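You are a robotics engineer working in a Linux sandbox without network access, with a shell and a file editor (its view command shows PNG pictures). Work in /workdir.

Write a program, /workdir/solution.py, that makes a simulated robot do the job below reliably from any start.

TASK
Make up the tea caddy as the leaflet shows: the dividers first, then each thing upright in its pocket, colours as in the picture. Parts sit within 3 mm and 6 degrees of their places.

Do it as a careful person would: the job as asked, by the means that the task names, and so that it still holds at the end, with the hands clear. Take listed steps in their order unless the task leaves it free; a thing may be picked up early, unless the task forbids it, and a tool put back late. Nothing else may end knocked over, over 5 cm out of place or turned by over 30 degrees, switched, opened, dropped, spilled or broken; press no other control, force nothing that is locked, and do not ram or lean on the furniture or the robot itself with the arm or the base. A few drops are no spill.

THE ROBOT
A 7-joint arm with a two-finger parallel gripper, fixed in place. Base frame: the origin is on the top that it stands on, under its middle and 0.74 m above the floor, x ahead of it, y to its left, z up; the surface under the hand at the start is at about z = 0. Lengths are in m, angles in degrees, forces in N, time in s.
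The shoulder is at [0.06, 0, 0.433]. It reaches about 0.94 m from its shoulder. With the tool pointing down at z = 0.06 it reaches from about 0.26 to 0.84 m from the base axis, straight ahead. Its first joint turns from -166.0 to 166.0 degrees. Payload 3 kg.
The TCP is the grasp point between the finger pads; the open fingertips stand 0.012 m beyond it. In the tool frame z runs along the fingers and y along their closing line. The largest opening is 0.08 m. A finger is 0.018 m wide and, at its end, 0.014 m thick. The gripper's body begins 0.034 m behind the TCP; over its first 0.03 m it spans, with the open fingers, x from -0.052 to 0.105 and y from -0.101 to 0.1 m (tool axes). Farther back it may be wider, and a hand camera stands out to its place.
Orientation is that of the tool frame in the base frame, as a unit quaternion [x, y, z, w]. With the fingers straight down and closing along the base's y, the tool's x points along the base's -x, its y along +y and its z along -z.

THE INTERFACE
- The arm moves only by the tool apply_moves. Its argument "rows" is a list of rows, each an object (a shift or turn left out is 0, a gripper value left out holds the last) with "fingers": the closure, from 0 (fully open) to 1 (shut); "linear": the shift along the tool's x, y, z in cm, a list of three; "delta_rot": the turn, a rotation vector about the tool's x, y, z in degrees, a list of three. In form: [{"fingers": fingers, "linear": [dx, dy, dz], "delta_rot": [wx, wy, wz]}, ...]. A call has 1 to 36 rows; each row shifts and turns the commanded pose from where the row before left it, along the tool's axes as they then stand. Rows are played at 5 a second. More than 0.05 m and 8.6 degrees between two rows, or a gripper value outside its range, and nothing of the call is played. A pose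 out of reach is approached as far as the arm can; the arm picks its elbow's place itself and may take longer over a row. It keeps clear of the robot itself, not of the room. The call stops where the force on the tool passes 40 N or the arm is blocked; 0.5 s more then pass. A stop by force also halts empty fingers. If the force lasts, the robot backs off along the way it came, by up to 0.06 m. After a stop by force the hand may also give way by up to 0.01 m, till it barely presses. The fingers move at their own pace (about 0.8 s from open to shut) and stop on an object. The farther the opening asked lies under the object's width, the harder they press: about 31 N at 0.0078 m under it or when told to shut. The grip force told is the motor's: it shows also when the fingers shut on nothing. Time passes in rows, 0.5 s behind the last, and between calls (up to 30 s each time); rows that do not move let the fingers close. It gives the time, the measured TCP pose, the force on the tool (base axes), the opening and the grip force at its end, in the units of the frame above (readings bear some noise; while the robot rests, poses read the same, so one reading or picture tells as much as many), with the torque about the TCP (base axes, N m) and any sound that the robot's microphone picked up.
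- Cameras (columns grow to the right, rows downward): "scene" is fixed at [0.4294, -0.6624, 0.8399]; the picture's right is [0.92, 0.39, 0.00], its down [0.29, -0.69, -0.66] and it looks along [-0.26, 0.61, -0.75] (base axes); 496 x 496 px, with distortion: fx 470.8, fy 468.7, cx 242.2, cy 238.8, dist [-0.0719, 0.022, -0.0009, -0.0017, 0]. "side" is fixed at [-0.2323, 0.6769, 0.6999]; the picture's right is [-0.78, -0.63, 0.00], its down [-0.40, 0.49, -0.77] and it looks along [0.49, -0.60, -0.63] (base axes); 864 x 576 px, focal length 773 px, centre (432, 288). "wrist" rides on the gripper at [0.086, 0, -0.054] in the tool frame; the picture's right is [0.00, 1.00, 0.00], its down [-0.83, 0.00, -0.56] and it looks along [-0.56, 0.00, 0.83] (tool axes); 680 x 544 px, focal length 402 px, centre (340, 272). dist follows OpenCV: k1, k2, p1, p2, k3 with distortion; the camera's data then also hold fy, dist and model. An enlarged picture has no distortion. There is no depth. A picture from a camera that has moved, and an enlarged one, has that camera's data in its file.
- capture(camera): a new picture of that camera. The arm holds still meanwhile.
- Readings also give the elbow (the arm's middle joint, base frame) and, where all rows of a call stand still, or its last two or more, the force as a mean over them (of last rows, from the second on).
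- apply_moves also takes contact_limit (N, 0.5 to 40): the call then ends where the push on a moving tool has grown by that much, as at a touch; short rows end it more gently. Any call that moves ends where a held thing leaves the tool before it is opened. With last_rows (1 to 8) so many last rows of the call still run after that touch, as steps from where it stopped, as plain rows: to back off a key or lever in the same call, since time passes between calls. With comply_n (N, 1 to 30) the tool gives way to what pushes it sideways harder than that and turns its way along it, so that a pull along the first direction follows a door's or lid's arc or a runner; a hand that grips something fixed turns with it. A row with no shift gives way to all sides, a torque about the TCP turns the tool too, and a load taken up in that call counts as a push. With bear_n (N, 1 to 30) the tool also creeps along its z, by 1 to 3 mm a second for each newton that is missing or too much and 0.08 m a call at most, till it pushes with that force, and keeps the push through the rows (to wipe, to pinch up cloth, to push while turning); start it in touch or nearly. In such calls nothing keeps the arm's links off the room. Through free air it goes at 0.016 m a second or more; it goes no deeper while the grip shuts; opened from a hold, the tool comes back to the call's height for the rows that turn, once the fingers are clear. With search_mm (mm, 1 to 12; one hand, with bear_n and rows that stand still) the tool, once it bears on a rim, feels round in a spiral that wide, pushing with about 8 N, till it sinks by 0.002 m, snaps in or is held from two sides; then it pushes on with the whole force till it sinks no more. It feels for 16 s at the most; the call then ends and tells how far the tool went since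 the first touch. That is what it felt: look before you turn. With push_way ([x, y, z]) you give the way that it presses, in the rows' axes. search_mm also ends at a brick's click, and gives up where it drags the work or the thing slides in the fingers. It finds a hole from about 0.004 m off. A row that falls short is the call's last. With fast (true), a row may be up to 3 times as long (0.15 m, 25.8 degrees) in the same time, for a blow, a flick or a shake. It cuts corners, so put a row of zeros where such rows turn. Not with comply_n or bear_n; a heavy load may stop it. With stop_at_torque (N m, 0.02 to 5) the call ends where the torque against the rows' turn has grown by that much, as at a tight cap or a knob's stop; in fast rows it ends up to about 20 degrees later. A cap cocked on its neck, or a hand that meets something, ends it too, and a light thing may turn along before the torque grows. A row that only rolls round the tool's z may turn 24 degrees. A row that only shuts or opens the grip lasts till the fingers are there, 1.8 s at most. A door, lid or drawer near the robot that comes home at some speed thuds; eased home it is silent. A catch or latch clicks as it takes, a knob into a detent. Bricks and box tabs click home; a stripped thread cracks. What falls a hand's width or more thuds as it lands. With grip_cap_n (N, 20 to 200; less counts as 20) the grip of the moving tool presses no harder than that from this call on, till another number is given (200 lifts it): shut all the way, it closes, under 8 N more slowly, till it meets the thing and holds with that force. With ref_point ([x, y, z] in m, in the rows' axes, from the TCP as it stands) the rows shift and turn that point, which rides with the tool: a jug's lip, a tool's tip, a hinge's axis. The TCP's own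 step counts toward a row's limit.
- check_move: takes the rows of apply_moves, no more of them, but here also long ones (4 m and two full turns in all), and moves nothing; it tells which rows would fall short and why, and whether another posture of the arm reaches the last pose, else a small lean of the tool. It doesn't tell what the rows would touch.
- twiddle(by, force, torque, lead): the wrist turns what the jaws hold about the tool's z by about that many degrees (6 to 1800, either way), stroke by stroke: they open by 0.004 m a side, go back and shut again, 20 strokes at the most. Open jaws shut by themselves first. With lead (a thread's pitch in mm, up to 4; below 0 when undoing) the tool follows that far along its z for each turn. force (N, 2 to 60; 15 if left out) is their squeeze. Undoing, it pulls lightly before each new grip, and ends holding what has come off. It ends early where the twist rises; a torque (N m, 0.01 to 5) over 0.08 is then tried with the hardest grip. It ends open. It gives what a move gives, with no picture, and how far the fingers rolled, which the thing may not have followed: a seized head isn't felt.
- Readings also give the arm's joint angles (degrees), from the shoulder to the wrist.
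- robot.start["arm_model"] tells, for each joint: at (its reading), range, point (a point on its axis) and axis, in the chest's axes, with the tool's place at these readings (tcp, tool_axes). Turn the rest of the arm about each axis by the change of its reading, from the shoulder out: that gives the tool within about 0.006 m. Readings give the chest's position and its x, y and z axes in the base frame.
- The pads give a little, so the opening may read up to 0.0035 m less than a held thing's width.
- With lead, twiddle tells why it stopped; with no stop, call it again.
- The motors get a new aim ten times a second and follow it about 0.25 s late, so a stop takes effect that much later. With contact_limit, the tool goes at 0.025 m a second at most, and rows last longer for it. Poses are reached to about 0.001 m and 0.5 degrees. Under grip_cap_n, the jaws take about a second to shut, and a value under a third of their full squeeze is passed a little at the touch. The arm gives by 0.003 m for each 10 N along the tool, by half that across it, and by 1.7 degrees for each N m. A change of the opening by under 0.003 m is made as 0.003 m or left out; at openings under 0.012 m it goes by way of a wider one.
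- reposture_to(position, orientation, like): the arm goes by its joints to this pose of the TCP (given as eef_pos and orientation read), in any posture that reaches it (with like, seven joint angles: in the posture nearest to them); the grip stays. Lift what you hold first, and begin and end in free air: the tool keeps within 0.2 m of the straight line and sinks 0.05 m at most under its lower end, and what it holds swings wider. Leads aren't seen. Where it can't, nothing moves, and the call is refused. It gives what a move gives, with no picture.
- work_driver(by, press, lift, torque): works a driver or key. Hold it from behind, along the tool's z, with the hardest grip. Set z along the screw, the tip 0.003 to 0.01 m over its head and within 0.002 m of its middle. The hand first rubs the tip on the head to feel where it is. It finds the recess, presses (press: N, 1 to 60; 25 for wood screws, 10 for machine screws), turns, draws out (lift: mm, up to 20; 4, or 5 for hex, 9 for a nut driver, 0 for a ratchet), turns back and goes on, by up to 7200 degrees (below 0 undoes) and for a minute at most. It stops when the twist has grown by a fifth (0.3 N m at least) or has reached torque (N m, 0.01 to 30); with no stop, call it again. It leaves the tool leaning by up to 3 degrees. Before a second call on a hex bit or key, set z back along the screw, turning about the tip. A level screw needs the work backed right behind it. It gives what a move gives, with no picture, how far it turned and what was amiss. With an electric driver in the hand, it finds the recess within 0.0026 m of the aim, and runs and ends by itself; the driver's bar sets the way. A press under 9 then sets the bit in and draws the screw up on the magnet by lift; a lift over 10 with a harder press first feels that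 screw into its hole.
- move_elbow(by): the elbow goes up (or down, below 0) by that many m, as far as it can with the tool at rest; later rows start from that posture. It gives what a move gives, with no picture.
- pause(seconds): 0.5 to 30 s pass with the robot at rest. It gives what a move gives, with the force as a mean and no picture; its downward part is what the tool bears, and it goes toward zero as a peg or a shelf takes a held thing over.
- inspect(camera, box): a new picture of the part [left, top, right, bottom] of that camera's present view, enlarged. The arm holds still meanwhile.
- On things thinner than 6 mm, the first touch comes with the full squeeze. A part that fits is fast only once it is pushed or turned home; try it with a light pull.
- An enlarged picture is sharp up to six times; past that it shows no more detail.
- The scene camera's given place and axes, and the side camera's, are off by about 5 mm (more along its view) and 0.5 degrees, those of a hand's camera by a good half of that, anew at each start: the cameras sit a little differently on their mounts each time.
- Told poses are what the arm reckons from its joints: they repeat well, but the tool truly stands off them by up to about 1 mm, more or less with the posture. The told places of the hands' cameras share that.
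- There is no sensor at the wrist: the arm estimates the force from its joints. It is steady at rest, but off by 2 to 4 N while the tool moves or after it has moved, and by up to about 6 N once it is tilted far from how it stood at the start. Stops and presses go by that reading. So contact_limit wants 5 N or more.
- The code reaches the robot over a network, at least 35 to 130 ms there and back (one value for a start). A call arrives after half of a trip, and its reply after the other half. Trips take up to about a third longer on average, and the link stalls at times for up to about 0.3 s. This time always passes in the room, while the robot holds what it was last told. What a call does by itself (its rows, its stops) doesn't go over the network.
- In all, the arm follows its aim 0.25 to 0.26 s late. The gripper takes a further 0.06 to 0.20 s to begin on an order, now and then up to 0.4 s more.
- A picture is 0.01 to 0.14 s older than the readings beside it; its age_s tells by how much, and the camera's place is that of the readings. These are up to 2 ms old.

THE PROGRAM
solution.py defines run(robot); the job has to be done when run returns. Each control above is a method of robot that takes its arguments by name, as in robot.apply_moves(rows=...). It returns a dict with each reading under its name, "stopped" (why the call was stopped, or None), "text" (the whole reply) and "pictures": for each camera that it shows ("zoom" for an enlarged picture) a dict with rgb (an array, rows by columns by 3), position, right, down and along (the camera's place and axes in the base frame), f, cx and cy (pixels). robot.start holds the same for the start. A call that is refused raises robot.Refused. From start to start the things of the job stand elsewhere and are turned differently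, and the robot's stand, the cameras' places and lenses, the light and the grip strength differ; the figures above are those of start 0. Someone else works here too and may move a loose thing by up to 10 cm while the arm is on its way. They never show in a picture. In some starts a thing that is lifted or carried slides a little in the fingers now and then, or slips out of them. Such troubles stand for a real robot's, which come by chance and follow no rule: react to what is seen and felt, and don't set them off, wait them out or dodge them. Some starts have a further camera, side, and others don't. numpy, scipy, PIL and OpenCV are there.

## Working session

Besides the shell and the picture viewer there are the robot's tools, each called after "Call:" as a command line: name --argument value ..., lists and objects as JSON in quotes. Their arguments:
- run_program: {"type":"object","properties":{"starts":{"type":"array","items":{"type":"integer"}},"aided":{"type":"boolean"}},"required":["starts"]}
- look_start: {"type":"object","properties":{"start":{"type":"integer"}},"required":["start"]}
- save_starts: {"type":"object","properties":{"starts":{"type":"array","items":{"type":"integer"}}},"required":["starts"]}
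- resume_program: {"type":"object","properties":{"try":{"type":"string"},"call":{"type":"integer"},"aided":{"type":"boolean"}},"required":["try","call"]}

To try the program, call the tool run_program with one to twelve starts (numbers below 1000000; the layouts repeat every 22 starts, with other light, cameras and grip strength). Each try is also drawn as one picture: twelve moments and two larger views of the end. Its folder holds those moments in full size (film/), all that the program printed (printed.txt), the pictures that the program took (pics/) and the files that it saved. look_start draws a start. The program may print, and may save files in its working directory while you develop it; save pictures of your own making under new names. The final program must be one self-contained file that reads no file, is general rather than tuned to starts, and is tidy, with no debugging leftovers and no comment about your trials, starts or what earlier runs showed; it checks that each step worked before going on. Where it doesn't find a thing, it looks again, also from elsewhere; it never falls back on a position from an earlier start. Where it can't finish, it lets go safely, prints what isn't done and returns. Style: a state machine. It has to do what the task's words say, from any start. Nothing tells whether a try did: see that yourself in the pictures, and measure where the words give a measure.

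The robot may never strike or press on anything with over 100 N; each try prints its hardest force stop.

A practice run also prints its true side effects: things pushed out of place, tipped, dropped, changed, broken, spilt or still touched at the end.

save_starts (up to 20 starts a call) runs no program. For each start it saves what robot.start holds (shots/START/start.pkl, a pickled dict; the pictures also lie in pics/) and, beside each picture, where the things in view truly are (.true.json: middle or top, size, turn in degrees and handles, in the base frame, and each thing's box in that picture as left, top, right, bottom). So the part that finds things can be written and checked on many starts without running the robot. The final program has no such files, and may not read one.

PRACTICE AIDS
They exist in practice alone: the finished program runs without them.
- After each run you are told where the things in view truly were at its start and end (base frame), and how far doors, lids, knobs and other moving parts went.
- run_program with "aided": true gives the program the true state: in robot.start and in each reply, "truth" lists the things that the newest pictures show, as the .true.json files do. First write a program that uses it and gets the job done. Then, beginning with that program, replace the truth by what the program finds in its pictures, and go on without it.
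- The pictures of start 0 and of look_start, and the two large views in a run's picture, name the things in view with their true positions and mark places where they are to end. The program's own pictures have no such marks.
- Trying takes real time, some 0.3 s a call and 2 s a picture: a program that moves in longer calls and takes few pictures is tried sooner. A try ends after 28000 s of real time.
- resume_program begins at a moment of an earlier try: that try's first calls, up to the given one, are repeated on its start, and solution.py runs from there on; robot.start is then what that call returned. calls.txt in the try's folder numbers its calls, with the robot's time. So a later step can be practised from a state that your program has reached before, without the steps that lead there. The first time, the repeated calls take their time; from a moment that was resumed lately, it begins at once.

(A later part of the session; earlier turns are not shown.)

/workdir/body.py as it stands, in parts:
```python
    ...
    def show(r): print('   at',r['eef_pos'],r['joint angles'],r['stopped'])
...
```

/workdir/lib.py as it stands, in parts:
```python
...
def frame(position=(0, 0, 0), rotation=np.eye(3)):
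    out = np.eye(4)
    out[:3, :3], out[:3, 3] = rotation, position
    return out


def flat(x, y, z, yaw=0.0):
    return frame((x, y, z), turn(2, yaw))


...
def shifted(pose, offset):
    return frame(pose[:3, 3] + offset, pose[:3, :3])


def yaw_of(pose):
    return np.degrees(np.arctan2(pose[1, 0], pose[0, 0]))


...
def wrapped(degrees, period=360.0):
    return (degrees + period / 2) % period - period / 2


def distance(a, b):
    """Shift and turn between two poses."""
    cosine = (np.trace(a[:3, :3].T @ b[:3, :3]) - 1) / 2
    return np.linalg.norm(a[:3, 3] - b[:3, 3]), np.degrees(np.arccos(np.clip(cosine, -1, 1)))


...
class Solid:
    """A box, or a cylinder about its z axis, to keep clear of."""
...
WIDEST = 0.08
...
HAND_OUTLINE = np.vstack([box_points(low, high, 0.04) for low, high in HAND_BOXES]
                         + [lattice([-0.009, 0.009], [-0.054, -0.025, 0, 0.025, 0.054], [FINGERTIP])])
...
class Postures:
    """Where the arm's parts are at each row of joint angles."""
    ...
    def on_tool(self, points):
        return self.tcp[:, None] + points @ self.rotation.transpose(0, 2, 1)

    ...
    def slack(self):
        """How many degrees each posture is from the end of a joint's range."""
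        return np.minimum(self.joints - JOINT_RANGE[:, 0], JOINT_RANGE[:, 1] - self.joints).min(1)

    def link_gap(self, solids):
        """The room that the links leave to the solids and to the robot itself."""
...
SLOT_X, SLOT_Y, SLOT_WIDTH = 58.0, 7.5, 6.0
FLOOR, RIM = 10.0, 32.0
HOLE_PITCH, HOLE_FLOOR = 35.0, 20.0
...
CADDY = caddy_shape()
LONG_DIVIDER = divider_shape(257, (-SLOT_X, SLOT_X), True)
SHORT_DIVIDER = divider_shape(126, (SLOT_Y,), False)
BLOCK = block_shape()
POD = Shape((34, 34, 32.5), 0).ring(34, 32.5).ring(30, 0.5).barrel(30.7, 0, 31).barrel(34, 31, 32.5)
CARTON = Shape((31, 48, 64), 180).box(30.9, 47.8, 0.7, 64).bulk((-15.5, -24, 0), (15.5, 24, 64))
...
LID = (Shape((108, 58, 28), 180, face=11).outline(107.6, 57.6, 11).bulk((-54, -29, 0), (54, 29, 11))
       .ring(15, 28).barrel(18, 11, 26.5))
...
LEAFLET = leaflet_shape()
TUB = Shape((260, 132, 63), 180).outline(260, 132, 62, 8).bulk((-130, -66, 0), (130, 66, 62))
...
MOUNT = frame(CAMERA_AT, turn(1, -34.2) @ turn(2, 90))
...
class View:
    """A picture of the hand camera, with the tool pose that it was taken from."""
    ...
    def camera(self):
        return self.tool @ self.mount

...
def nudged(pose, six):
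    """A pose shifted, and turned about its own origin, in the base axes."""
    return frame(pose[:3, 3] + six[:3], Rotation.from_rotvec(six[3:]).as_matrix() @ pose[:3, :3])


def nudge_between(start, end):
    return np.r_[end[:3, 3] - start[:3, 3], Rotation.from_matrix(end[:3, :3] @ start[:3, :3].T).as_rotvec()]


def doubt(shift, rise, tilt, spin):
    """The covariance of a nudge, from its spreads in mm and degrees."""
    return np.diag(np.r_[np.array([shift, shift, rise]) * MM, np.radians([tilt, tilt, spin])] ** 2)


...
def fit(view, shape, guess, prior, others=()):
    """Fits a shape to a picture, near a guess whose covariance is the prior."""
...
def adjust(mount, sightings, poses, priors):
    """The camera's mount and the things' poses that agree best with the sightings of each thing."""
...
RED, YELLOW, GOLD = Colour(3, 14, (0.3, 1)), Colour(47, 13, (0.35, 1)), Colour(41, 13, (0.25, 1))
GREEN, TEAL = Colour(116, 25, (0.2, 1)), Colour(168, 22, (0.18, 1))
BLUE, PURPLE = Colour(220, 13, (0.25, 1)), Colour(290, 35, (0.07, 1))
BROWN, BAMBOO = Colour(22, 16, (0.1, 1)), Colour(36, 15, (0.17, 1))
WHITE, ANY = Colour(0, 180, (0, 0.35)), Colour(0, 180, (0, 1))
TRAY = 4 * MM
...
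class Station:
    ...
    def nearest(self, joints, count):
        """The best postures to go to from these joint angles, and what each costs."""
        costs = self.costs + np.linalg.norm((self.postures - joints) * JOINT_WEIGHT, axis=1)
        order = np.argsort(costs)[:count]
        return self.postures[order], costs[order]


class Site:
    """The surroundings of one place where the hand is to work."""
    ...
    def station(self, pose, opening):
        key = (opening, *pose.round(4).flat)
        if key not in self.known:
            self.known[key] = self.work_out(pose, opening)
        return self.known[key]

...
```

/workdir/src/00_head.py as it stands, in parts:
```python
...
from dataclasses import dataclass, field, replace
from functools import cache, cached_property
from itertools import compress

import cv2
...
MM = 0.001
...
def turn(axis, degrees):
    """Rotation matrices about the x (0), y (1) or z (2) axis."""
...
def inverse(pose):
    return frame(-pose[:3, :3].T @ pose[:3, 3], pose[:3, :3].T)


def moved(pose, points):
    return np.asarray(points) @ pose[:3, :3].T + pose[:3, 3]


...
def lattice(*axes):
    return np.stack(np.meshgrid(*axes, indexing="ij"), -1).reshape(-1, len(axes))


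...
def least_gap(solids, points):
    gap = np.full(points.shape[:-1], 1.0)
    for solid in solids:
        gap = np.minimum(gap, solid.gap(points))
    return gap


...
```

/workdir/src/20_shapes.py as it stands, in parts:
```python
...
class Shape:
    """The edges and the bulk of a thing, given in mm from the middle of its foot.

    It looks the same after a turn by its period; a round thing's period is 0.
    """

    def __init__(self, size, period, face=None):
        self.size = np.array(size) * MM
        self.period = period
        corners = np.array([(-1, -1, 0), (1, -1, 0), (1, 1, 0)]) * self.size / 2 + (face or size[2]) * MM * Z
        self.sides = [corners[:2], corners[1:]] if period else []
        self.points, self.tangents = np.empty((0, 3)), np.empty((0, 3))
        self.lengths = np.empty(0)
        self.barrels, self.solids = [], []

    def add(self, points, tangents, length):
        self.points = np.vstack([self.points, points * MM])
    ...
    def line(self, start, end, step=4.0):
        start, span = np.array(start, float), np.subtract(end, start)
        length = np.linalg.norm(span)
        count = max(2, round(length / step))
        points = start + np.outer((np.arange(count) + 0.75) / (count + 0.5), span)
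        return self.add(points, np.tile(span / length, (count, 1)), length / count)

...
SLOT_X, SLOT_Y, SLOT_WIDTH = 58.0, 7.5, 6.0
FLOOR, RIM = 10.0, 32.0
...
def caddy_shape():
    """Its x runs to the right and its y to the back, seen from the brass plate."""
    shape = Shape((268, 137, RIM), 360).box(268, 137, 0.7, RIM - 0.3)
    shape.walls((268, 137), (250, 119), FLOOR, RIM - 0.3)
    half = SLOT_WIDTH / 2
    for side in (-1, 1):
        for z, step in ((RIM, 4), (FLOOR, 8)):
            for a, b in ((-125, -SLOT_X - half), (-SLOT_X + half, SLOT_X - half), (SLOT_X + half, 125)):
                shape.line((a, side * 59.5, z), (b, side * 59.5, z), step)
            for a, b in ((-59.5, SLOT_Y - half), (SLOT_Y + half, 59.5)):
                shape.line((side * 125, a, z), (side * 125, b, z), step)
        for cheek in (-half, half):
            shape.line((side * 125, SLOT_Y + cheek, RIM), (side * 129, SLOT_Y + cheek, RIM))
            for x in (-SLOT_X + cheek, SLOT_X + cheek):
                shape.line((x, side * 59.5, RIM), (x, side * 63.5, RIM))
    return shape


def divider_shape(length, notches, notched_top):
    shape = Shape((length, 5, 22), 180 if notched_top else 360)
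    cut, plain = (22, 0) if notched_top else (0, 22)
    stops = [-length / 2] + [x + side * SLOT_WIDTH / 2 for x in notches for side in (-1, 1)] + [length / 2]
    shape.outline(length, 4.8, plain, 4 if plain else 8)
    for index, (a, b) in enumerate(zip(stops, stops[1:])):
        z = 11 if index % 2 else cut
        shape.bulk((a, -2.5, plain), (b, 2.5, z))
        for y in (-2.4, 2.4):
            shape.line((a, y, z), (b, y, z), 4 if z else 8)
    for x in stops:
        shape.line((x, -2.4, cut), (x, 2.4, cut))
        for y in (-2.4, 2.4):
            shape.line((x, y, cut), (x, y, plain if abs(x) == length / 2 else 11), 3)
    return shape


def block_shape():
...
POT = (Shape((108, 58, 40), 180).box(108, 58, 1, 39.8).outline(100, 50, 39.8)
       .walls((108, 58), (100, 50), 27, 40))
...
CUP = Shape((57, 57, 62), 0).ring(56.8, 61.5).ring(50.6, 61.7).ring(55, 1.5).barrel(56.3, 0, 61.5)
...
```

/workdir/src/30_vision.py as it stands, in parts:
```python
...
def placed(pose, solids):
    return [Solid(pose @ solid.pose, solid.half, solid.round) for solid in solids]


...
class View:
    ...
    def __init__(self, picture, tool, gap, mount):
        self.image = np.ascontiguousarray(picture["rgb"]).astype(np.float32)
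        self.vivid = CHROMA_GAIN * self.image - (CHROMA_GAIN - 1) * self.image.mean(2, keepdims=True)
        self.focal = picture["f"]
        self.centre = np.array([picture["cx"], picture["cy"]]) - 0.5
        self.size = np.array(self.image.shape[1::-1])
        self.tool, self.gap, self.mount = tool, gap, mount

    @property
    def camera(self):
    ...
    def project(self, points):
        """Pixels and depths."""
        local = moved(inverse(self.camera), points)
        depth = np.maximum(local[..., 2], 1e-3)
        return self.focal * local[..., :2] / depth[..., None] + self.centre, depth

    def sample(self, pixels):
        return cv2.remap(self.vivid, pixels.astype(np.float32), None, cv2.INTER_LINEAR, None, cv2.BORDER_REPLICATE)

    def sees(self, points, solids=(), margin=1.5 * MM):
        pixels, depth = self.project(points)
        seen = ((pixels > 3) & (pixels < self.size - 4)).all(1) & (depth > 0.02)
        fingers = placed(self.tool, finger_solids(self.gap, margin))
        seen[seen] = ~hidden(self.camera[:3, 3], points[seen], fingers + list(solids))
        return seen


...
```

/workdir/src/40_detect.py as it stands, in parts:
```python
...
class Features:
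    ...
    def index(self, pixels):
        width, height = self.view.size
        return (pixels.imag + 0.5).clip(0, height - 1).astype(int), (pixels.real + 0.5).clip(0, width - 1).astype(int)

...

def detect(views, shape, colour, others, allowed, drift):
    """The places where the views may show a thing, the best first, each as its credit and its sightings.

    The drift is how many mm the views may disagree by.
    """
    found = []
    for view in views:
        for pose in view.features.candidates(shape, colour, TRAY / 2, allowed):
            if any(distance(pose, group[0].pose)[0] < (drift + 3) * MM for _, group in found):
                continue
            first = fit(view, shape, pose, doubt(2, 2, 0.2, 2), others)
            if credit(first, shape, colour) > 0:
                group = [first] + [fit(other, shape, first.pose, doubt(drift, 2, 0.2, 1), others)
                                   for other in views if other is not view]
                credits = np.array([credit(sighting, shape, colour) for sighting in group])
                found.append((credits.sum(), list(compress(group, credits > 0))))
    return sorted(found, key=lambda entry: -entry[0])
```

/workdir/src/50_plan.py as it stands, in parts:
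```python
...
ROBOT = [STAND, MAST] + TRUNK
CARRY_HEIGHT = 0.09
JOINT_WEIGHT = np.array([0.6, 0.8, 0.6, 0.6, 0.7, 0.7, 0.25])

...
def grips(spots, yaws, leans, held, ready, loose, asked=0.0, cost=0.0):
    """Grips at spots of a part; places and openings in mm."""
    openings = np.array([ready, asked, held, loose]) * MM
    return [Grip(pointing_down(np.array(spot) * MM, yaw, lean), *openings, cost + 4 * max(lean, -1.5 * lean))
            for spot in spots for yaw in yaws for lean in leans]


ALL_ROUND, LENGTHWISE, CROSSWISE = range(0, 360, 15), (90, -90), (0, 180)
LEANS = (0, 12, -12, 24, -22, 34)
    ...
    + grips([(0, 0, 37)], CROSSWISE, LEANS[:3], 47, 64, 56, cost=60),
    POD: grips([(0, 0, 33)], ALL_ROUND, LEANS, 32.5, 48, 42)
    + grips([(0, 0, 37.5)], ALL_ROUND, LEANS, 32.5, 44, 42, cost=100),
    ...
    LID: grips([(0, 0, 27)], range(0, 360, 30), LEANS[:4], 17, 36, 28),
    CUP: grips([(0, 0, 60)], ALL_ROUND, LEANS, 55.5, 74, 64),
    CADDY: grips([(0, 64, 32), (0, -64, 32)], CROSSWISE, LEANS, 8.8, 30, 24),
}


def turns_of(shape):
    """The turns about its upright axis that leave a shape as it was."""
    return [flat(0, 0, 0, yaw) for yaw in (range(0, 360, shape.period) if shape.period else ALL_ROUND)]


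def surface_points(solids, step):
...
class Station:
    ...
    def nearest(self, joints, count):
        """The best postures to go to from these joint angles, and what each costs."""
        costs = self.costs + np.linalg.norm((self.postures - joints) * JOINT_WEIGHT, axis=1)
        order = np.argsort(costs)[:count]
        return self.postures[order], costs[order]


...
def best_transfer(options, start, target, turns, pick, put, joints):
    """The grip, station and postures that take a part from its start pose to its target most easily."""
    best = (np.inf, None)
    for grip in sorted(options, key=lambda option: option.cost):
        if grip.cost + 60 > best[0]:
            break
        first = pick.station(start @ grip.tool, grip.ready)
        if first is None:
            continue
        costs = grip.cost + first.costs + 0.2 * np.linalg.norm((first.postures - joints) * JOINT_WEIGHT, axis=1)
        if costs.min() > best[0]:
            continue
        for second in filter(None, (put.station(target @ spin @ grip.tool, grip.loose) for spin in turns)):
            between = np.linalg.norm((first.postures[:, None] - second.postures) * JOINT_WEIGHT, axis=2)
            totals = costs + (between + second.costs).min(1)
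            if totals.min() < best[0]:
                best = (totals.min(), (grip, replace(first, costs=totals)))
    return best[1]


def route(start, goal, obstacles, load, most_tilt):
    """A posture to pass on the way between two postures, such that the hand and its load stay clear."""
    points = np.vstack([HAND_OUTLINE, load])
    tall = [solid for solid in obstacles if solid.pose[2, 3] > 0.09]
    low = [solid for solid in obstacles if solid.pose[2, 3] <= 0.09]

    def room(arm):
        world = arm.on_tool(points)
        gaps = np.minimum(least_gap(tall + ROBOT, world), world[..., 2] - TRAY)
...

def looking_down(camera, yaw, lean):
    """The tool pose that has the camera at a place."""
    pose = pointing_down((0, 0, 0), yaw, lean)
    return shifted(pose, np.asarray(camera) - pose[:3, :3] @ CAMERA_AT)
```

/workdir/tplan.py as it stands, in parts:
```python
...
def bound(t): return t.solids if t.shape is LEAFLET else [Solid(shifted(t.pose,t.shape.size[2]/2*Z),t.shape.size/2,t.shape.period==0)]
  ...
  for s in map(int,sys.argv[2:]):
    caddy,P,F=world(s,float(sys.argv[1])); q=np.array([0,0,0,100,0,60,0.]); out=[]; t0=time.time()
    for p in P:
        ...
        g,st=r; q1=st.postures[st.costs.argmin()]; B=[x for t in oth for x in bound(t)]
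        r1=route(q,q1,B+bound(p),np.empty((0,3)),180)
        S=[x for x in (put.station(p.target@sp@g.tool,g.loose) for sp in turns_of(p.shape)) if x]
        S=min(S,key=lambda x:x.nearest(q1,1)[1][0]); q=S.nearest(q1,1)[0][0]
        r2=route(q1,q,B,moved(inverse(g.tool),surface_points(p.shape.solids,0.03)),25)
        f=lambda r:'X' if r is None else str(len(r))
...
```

```bash
cd /workdir && python3 - <<'EOF'
import re
def sub(path,a,b):
    s=open(path).read(); assert a in s,(path,a); open(path,'w').write(s.replace(a,b,1))
sub('src/00_head.py','from functools import cache, cached_property\nfrom itertools import compress\n','from enum import Enum, auto\nfrom functools import cache, cached_property\nfrom itertools import compress, pairwise\n')
sub('src/20_shapes.py','        self.barrels, self.solids = [], []\n','        self.barrels, self.solids = [], []\n        self.gaps, self.gap_axis = [], X\n')
sub('src/20_shapes.py','''                shape.line((x, side * 59.5, RIM), (x, side * 63.5, RIM))
    return shape''','''                shape.line((x, side * 59.5, RIM), (x, side * 63.5, RIM))
        across = SLOT_Y + np.array([-1, 0, 1])
        shape.gaps += [lattice([side * 125.2], across, [17, 21, 25, 29]) * MM,
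                       lattice(side * np.array([126.3, 127, 127.7]), across, [RIM]) * MM]
    shape.gap_axis = Y
    return shape''')
sub('src/20_shapes.py','''            shape.line((x, y, cut), (x, y, plain if abs(x) == length / 2 else 11), 3)
''','''            shape.line((x, y, cut), (x, y, plain if abs(x) == length / 2 else 11), 3)
    if not notched_top:
        shape.gaps = [lattice(notches[0] + np.array([-1, 0, 1]), [y], [2.5, 4.5, 6.5, 8.5]) * MM for y in (-2.5, 2.5)]
''')
sub('src/20_shapes.py',"    It looks the same after a turn by its period; a round thing's period is 0.\n","    It looks the same after a turn by its period; a round thing's period is 0.\n    Its gaps are spots on an off-centre slot or notch, which tell how it faces.\n")
sub('src/30_vision.py','        self.tool, self.gap, self.mount = tool, gap, mount\n','        self.tool, self.gap, self.mount = tool, gap, mount\n        self.load = []\n')
sub('src/30_vision.py','fingers + list(solids))','fingers + self.load + list(solids))')
s=open('src/40_detect.py').read()
s=s.replace('def detect(views','''def facing(sighting, shape, others):
    """Above 0 if the shape's gaps show where the sighting has them, below 0 if they show on the other side."""
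    view, axis, total = sighting.view, shape.gap_axis, 0.0
    for gap in shape.gaps:
        strip = gap + np.array([-1, 0, 1])[:, None, None] * SLOT_WIDTH * MM * axis
        spots = moved(sighting.pose, np.vstack([strip, strip * (1 - 2 * axis)]))
        if view.sees(spots.reshape(-1, 3), placed(sighting.pose, shape.solids) + others).all():
            colours = view.sample(view.project(spots)[0]).mean(1).reshape(2, 3, 3)
            here, opposite = np.linalg.norm(np.diff(colours, axis=1), axis=2).min(1)
            total += (here - opposite) / (colours.mean() + 18)
    return total


def detect(views''')
open('src/40_detect.py','w').write(s)

s=open('src/50_plan.py').read()
a=s.index('def route('); b=s.index('def looking_down')
s=s[:a]+'''def route(start, goal, tall, load, most_tilt):
    """Postures to pass between two postures, such that the hand and its load stay clear; None if there are none."""
    points = np.vstack([HAND_OUTLINE, load])
    ends = Postures([start, goal])
    upright = ends.rotation[0].T @ Z
    least_up = min(np.cos(np.radians(most_tilt)), (ends.rotation[1] @ upright)[2] - 0.1)
    shares = np.linspace(0, 1, 14)

    def room(joints):
        arm = Postures(joints.reshape(-1, 7))
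        world = arm.on_tool(points)
        gaps = np.minimum(least_gap(tall + ROBOT, world), world[..., 2] - TALLEST_PART).min(1)
        gaps = np.minimum(gaps, arm.link_gap(tall) + 0.008)
        return np.where((arm.rotation @ upright)[:, 2] > least_up, gaps, -1).reshape(joints.shape[:-1])

    def clear(first, last):
        gaps = room(np.atleast_2d(first)[:, None] + shares[:, None] * np.atleast_2d(last - first)[:, None])
        near_ends = np.minimum(gaps[:, :1] + 0.05 * shares, gaps[:, -1:] + 0.05 * (1 - shares)) - 2 * MM
        return (gaps >= np.minimum(ROUTE_MARGIN, near_ends)).all(1)

    if clear(start, goal)[0]:
        return []
    random, leaving, arriving = np.random.default_rng(0), np.empty((0, 7)), np.empty((0, 7))
    for scatter in (6, 12, 20, 30):
        vias = start + random.uniform(0, 1, (120, 1)) * (goal - start)
        vias = vias + scatter * (random.normal(size=vias.shape) - (0, 0.5, 0, 0.3, 0, 0, 0))
        vias = vias[(Postures(vias).slack() > 3) & (room(vias) > ROUTE_MARGIN + 4 * MM)]
        vias = vias[np.argsort(joint_distance(start, vias) + joint_distance(vias, goal))][:50]
        if not len(vias):
            continue
        out, back = clear(start, vias), clear(vias, goal)
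        if (out & back).any():
            return [vias[out & back][0]]
        leaving, arriving = np.vstack([leaving, vias[out][:3]]), np.vstack([arriving, vias[back][:3]])
    for via in leaving if len(arriving) else ():
        onward = arriving[clear(via, arriving)]
        if len(onward):
            return [via, onward[0]]
    return None


'''+s[b:]
s=s.replace('CARRY_HEIGHT = 0.09\n','TALLEST_PART = 0.074\nROUTE_MARGIN = 0.018\nCARRY_HEIGHT = 0.095\n')
s=s.replace('''def turns_of(''','''def joint_distance(a, b):
    return np.linalg.norm((a - b) * JOINT_WEIGHT, axis=-1)


def turns_of(''')
s=s.replace('np.linalg.norm((self.postures - joints) * JOINT_WEIGHT, axis=1)','joint_distance(self.postures, joints)')
s=s.replace('np.linalg.norm((first.postures - joints) * JOINT_WEIGHT, axis=1)','joint_distance(first.postures, joints)')
s=s.replace('np.linalg.norm((first.postures[:, None] - second.postures) * JOINT_WEIGHT, axis=2)','joint_distance(first.postures[:, None], second.postures)')
s=s.replace('POD: grips([(0, 0, 33)], ALL_ROUND, LEANS, 32.5, 48, 42)','POD: grips([(0, 0, 33)], ALL_ROUND, LEANS + (45,), 32.5, 48, 42)')
s=s.replace('''    CUP: grips([(0, 0, 60)], ALL_ROUND, LEANS, 55.5, 74, 64),
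''','''    CUP: grips([(0, 0, 60)], ALL_ROUND, LEANS, 55.5, 74, 64)
    + grips([(0, 0, 65)], ALL_ROUND, LEANS, 55.5, 70, 64, cost=40)
    + [grip for yaw in ALL_ROUND for side in (-1, 1)
       for grip in grips([turn(2, yaw) @ (0, side * 26.7, 62)], [yaw], LEANS[:4], 3, 20, 12, cost=200)],
''')
open('src/50_plan.py','w').write(s)
s=open('tplan.py').read()
s=s.replace("r1=route(q,q1,B+bound(p),np.empty((0,3)),180)","r1=route(q,q1,pick.tall,np.empty((0,3)),180)").replace("r2=route(q1,q,B,moved(inverse(g.tool),surface_points(p.shape.solids,0.03)),25)","r2=route(q1,q,pick.tall,moved(inverse(g.tool),surface_points(p.shape.solids,0.03)),22 if p.shape is POT else 50)")
s=s.replace("q=np.array([0,0,0,100,0,60,0.])","q=np.array([0,-20,0,100,0,60,0.])")
open('tplan.py','w').write(s)
EOF
./build.sh && (python3 tplan.py 0 2 5 14 16 17 19 20 6 9 11 12 > /tmp/a.txt & python3 tplan.py 0 0 1 3 4 7 8 10 13 15 18 21 > /tmp/b.txt; wait; cat /tmp/a.txt /tmp/b.txt)
```

```text
2 25s long NONE pick 8 put 0; lef 231 L-0 01; rig 369 L-0 11; pod 128 L-0 11; gol 205 L-0 00; pur 326 L-12 01; tea 325 L12 00; red 265 L12 11; yel 273 L12 11; blu 244 L-0 00; gree NONE pick 9 put 9; sug 322 L-0 01; lid 261 L12 11; lef 285 L-0 10; rig 412 L-12 01
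5 26s lon 176 L-0 11; lef 208 L-0 11; rig 348 L-0 11; pod 104 L-0 11; gol 102 L-0 00; pur 287 L-0 11; tea 180 L-0 01; red 189 L12 01; yel 277 L12 11; blu 189 L-0 11; gre 146 L-0 01; sug 330 L-0 01; lid 349 L24 01; lef 223 L-0 10; rig 376 L-12 01
14 22s lon 138 L-0 01; lef 218 L-0 11; rig 379 L-0 11; pod 111 L-0 11; gol 313 L-0 11; pur 147 L-0 00; tea 121 L-0 10; red 274 L12 00; yel 268 L12 01; blu 332 L-0 00; gre 251 L-0 11; sug 319 L-0 01; lid 234 L12 01; lef 232 L-0 10; rig 346 L-12 01
16 22s lon 127 L-0 11; lef 323 L-0 11; rig 193 L-0 11; pod 129 L-0 01; gol 117 L-0 11; pur 169 L-0 01; tea 307 L-0 11; red 147 L-0 11; yel 157 L-0 01; blu 170 L12 01; gre 190 L12 00; sug 399 L-0 00; lid 285 L12 11; lef 381 L-12 11; rig 214 L-0 01
17 23s lon 148 L-0 11; lef 353 L-12 11; rig 252 L-0 11; pod 139 L-0 01; gol 326 L-0 11; pur 207 L-0 11; tea 266 L12 01; red 171 L-0 01; yel 170 L-0 01; blu 154 L12 01; gre 179 L12 00; sug 452 L-12 01; lid 304 L12 01; lef 416 L-12 01; rig 218 L-0 00
19 21s lon 317 L12 11; lef 219 L-0 11; rig 389 L-0 11; pod 127 L-0 11; gol 292 L12 00; pur 225 L-0 00; tea 344 L-0 11; red 231 L12 00; yel 296 L-0 00; blu 221 L-0 00; gre 146 L-0 01; sug 248 L-0 01; lid 222 L-0 01; lef 466 L12 11; rig 387 L-12 01
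20 20s lon 110 L-0 11; lef 231 L-0 11; rig 324 L-0 11; pod 144 L-0 11; gol 341 L-0 01; pur 233 L-0 00; tea 177 L-0 00; red 182 L-0 10; yel 269 L-0 00; blu 238 L-0 10; gre 154 L-0 11; sug 203 L-0 01; lid 201 L-0 11; lef 269 L12 01; rig 386 L-12 01
6 13s lon 141 L12 11; lef 216 L-0 00; rig 246 L-0 11; pod 269 L-12 11; gol 281 L12 11; pur 194 L-0 01; tea 145 L-0 01; red 201 L12 01; yel 235 L-12 01; blu 49 L-0 00; gre 116 L-0 00; sug 396 L-12 01; lid 131 L12 01; lef 209 L-0 01; rig 111 L-0 00
9 19s lon 92 L-0 11; lef 185 L-0 11; rig 169 L-0 11; pod 197 L-0 11; gol 334 L-0 11; pur 271 L12 01; tea 254 L-0 11; red 206 L-0 11; yel 200 L-0 01; blu 146 L-0 01; gre 170 L-0 01; sug 504 L-12 01; lid 114 L12 10; lef 151 L12 00; rig 226 L12 00
11 18s lon 94 L-0 11; lef 183 L-0 11; rig 238 L-0 11; pod 134 L-0 11; gol 191 L12 00; pur 140 L12 01; tea 84 L-0 00; red 145 L-0 01; yel 230 L-0 00; blu 186 L-0 00; gre 191 L-0 11; sug 281 L-0 00; lid 172 L-0 11; lef 224 L-0 00; rig 364 L12 01
12 21s lon 143 L12 11; lef 246 L-0 11; rig 200 L-0 01; pod 133 L12 11; gol 215 L-0 01; pur 258 L-0 11; tea 348 L-0 10; red 150 L-0 11; yel 179 L-0 00; blu 266 L-0 01; gre 239 L12 01; sug 188 L-0 01; lid 127 L-0 11; lef 259 L12 01; rig 227 L-0 00
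0 24s lon 140 L-0 11; lef 229 L-0 11; rig 338 L-0 11; pod 100 L-0 11; gol 152 L-0 11; pur 163 L-0 11; tea 209 L12 00; red 224 L12 12; yel 255 L12 12; blu 180 L-0 11; gre 168 L-0 01; sug 388 L-0 00; lid 234 L12 01; lef 217 L-0 00; rig 344 L12 01
1 26s lon 126 L-0 11; lef 220 L-0 11; rig 250 L-0 11; pod 108 L-0 11; gol 149 L12 01; pur 181 L-0 11; tea 286 L-0 11; red 310 L-12 01; yel 262 L-0 01; blu 192 L-0 11; gre 185 L-0 01; sug 360 L-0 00; lid 227 L12 01; lef 229 L-0 00; rig 353 L12 01
3 21s lon 103 L-0 11; lef 228 L-0 11; rig 175 L-0 11; pod 154 L-0 11; gol 176 L12 01; pur 234 L12 11; tea 241 L-0 11; red 150 L-0 01; yel 188 L-0 11; blu 147 L-0 01; gre 159 L-0 11; sug 310 L-0 00; lid 84 L12 00; lef 148 L12 00; rig 208 L12 01
4 21s lon 111 L-0 11; lef 220 L-0 11; rig 227 L-0 11; pod 118 L-0 11; gol 309 L-12 11; pur 274 L12 01; tea 169 L-0 00; red 207 L12 12; yel 273 L-0 11; blu 201 L-0 11; gre 195 L-0 01; sug 325 L-0 00; lid 226 L12 01; lef 229 L-0 00; rig 275 L-0 00
7 20s lon 110 L-0 11; lef 259 L-0 11; rig 259 L-0 11; pod 168 L12 11; gol 322 L-0 00; pur 174 L-0 00; tea 571 L45 1X; red 184 L12 11; yel 233 L-0 00; blu 241 L-0 10; gre 189 L-0 11; sug 164 L-0 01; lid 166 L-0 11; lef 301 L12 01; rig 336 L12 01
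8 19s lon 130 L-0 11; lef 256 L-0 11; rig 233 L-0 01; pod 149 L12 11; gol 296 L12 00; pur 617 L45 11; tea 145 L-0 10; red 73 L-0 11; yel 210 L-0 01; blu 253 L-0 01; gre 245 L12 00; sug 171 L-0 01; lid 107 L-0 11; lef 251 L12 01; rig 306 L-0 00
10 20s lon 117 L-0 01; lef 226 L-0 11; rig 234 L-0 11; pod 116 L-0 01; gol 150 L-0 00; purp NONE pick 0 put 106; tea 335 L-0 10; red 215 L-0 11; yel 231 L-0 00; blu 250 L-12 01; gre 163 L12 01; sug 157 L12 11; lid 116 L12 10; lef 251 L-0 00; rig 233 L-0 01
13 21s lon 141 L12 11; lef 246 L-0 11; rig 191 L-0 01; pod 121 L12 11; gol 203 L12 01; pur 317 L12 11; tea 259 L-0 00; red 177 L-0 01; yel 178 L-0 01; blu 245 L-0 00; gre 223 L-0 00; sug 182 L-0 01; lid 124 L12 10; lef 373 L-12 01; rig 215 L-0 00
15 19s lon 115 L-0 11; lef 240 L-0 11; rig 210 L-0 11; pod 107 L-0 11; gol 118 L-0 11; pur 190 L-0 11; tea 171 L12 01; red 188 L-0 11; yel 206 L-0 11; blu 206 L12 11; gre 214 L-0 01; sug 409 L-0 00; lid 186 L12 01; lef 312 L-0 00; rig 210 L-0 11
18 21s lon 112 L-0 11; lef 200 L-0 11; rig 246 L-0 11; pod 119 L-0 11; gol 206 L-0 11; pur 158 L-0 11; tea 141 L12 01; red 255 L12 01; yel 259 L12 12; blu 191 L-0 11; gre 185 L-0 01; sug 322 L-0 00; lid 208 L12 01; lef 206 L-0 00; rig 343 L12 01
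21 19s lon 102 L-0 01; lef 224 L-0 11; rig 244 L-0 11; pod 165 L-0 11; gol 379 L-0 11; pur 214 L-0 10; tea 127 L-0 10; red 484 L34 01; yel 580 L24 00; blu 195 L12 11; gre 187 L-0 11; sug 275 L12 11; lid 127 L12 10; lef 199 L-0 00; rig 195 L12 00
```

```bash
cd /workdir && cat > src/60_parts.py <<'EOF'
# ------------------------------------------------------------------ things

BACK_ROW, FRONT_ROW = 34.75, -27.25
LID_PLUG = 5.0
SURE_CREDIT, LEAST_CREDIT = 0.5, 0.25
CLEAR_FACING = 0.5


@dataclass(eq=False)
class Thing:
    """Something on the table.  A part has a place in the frame of its holder, so deep under the holder's rim."""
    name: str
    shape: Shape
    colour: Colour
    holder: "Thing" = None
    place: np.ndarray = None
    depth: float = 0.0
    loose_pose: np.ndarray = None
    seat: np.ndarray = None
    last_seen: np.ndarray = None
    facing: float = 0.0
    setbacks: int = 0
    bad_grips: list = field(default_factory=list)

    @property
    def seated(self):
        return self.seat is not None

    @property
    def pose(self):
        """Where it is, if that is known; a seated part rides with its holder."""
        if not self.seated:
            return self.loose_pose
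        return None if self.holder.pose is None else self.holder.pose @ self.seat

    @pose.setter
    def pose(self, pose):
        if self.seated:
            self.seat = inverse(self.holder.pose) @ pose
        else:
            self.loose_pose = pose

    @property
    def solids(self):
        return [] if self.pose is None else placed(self.pose, self.shape.solids)

    @property
    def facing_known(self):
        return not self.shape.gaps or self.facing >= CLEAR_FACING

    def rides_on(self, other):
        return self.seated and (self.holder is other or self.holder.rides_on(other))

    def lose(self):
        self.last_seen = self.last_seen if self.pose is None else self.pose[:3, 3]
        self.loose_pose, self.seat, self.facing = None, None, 0.0

    def misfit(self, pose):
        """How a pose lies relative to the part's place, taking the nearest of its alike turns."""
        offset = inverse(self.holder.pose @ self.place) @ pose
        spare = yaw_of(offset) - (wrapped(yaw_of(offset), self.shape.period) if self.shape.period else 0)
        return offset @ flat(0, 0, 0, -spare)


def leaflet_steps(caddy):
    """The parts, grouped by the leaflet's steps."""
    def part(name, shape, colour, x, y, z=FLOOR, yaw=0.0, holder=caddy):
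        return Thing(name, shape, colour, holder, flat(x * MM, y * MM, z * MM, yaw), holder.shape.size[2] - z * MM)

    block = part("pod block", BLOCK, BROWN, 0, BACK_ROW)
    pot = part("sugar pot", POT, WHITE, 0, FRONT_ROW)
    return [[part("long divider", LONG_DIVIDER, BAMBOO, 0, SLOT_Y)],
            [part("left divider", SHORT_DIVIDER, BAMBOO, -SLOT_X, 0, yaw=90),
             part("right divider", SHORT_DIVIDER, BAMBOO, SLOT_X, 0, yaw=90)],
            [block],
            [part(f"{name} pod", POD, colour, x, 0, HOLE_FLOOR, holder=block) for name, colour, x in
             (("purple", PURPLE, 0), ("gold", GOLD, -HOLE_PITCH), ("teal", TEAL, HOLE_PITCH))],
            [part(f"{name} carton", CARTON, colour, x, BACK_ROW) for name, colour, x in
             (("red", RED, -108.7), ("yellow", YELLOW, -76.8), ("blue", BLUE, 108.7), ("green", GREEN, 76.8))],
            [pot],
            [part("lid", LID, BAMBOO, 0, 0, 40 - LID_PLUG, holder=pot)],
            [part("left cup", CUP, WHITE, -92.75, FRONT_ROW), part("right cup", CUP, WHITE, 92.75, FRONT_ROW)]]


class Table:
    """What is known of the things on the table."""

    def __init__(self):
        self.caddy = Thing("caddy", CADDY, BROWN)
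        self.leaflet = Thing("leaflet", LEAFLET, ANY)
        self.steps = leaflet_steps(self.caddy)
        self.parts = [part for step in self.steps for part in step]
        by_size = sorted(self.parts, key=lambda part: -part.shape.size.prod())
        self.things = [self.caddy, self.leaflet, Thing("tub", TUB, TEAL)] + by_size
        self.free_spots = []

    def solids(self, *left_out):
        return [solid for thing in self.things if thing not in left_out for solid in thing.solids]

    def tall(self):
        """What stands higher than the parts do; until the leaflet is found, it may be anywhere."""
        return self.leaflet.solids or [Solid(flat(1.4, 0, 0.1), (1, 1, 0.17))]

    def site(self, part, pose):
        return Site(self.solids(part), placed(pose, part.shape.solids), self.tall(), pose[2, 3])

    def sight(self, thing, view, prior):
        return fit(view, thing.shape, thing.pose, prior, self.solids(thing))

    def note_facing(self, thing, sightings):
        """Gathers evidence of which way round a thing stands, and turns its pose if that is wrong."""
        thing.facing += sum(facing(sighting, thing.shape, self.solids(thing)) for sighting in sightings)
        if thing.facing < 0:
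            thing.pose, thing.facing = thing.pose @ flat(0, 0, 0, 180), -thing.facing

    def discover(self, thing, views, least_credit, drift=2):
        """Looks for a thing, in the free space that the views show."""
        others = self.solids(thing)

        def allowed(spots):
            reach = np.hypot(*spots.T)
            return (reach > 0.12) & (reach < 0.9) & (least_gap(others, np.c_[spots, np.full(len(spots), 0.008)]) > 0.004)

        found = detect(views, thing.shape, thing.colour, others, allowed, drift)
        if not found or found[0][0] < least_credit:
            return False
        thing.pose = max(found[0][1], key=lambda sighting: sighting.support * sighting.length).pose
        return True

    def refine(self, things, views, mount, spread):
        """Fits the things to all the views at once, and returns the camera's mount that goes with that."""
        for shift in (spread, 1):
            groups = [[self.sight(thing, view, doubt(shift, 2, 0.3, 0.4 * shift)) for view in views] for thing in things]
            groups = [[seen for seen in group if seen.support > 0.35 and seen.length > 0.06] for group in groups]
            level = [flat(*thing.pose[:2, 3], 0 if thing is self.caddy else TRAY / 2, yaw_of(thing.pose))
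                     for thing in things]
            priors = [doubt(8, 0.7 if thing is self.caddy else 2, 0.15, 2) for thing in things]
            mount, poses = adjust(mount, groups, level, priors)
            for thing, pose in zip(things, poses):
                thing.pose = pose
            for view in views:
                view.mount = mount
        return mount


EOF
cat > src/70_arm.py <<'EOF'
# --------------------------------------------------------------------- arm

LEAST_ROW = 3 * MM
TOUCH = 8.0
NO_LOAD = np.empty((0, 3))


def row_between(start, end):
    step = inverse(start) @ end
    return {"linear": (100 * step[:3, 3]).tolist(),
            "delta_rot": Rotation.from_matrix(step[:3, :3]).as_rotvec(degrees=True).tolist()}


class Arm:
    """The robot's controls.  Its pose is kept in the same reckoning as that of the hand camera."""

    def __init__(self, robot):
        self.robot, self.mount, self.bias = robot, MOUNT, np.zeros(3)
        self.read(robot.start)

    def read(self, reply):
        self.pose = frame(reply["eef_pos"] + self.bias, Rotation.from_quat(reply["orientation"]).as_matrix())
        self.joints = np.array(reply["joint angles"], float)
        self.gap = reply["finger_gap"]

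    def call(self, control, **arguments):
        """Whether a moving control ran to its end."""
        try:
            reply = control(**arguments)
        except self.robot.Refused:
            return False
        self.read(reply)
        return not reply["stopped"]

    def look(self):
        picture = self.robot.capture(camera="wrist")["pictures"]["wrist"]
        axes = np.column_stack([picture["right"], picture["down"], picture["along"]])
        tool = frame(picture["position"], Rotation.from_matrix(axes).as_matrix()) @ inverse(MOUNT)
        self.bias = self.bias + tool[:3, 3] - self.pose[:3, 3]
        self.pose = tool
        return View(picture, tool, self.gap, self.mount)

    def set_gap(self, gap):
        fingers = float(np.clip(1 - gap / WIDEST, 0, 1))
        return self.call(self.robot.apply_moves, rows=[{"fingers": fingers}, {}])

    def go(self, goal, step=0.02, touch=None):
        """Moves straight to a pose, or up to a touch.  The arm ignores tiny rows, so those go by way of a hop."""
        length, angle = distance(self.pose, goal)
        count = int(min(36, np.ceil(max(length / step, angle / 5))))
        if length < LEAST_ROW:
            path = [nudged(self.pose, nudge_between(self.pose, shifted(goal, 1.3 * LEAST_ROW * Z)) * share)
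                    for share in np.linspace(0, 1, count + 2)[1:]] + [goal]
        else:
            path = [nudged(self.pose, nudge_between(self.pose, goal) * share) for share in np.linspace(0, 1, count + 1)[1:]]
        rows = [row_between(a, b) for a, b in pairwise([self.pose] + path)]
        limit = {"contact_limit": touch} if touch else {}
        return self.call(self.robot.apply_moves, rows=rows, **limit) and distance(self.pose, goal)[0] < 3 * MM

    def rise_to(self, height):
        return height < self.pose[2, 3] + LEAST_ROW or self.go(shifted(self.pose, (height - self.pose[2, 3]) * Z))

    def follow(self, postures):
        """Goes through postures by the joints, in hops that are short enough to keep to the planned way."""
        for start, end in pairwise([self.joints] + postures):
            for share in np.linspace(0, 1, int(joint_distance(start, end) / 75) + 2)[1:]:
                joints = start + share * (end - start)
                pose = Postures(joints).pose()
                if not self.call(self.robot.reposture_to, position=(pose[:3, 3] - self.bias).tolist(),
                                 orientation=Rotation.from_matrix(pose[:3, :3]).as_quat().tolist(), like=joints.tolist()):
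                    return False
        return True

    def swing(self, station, tall, load=NO_LOAD, most_tilt=180):
        """Brings the tool above a station, in the best of its postures that a clear route leads to."""
        for posture in station.nearest(self.joints, 8)[0][[0, 1, 3, -1][:min(4, len(station.costs))]]:
            vias = route(self.joints, posture, tall, load, most_tilt)
            if vias is not None:
                return self.follow(vias + [posture]) and self.go(station.above)
        return False


EOF
```

```text
(no output)
```

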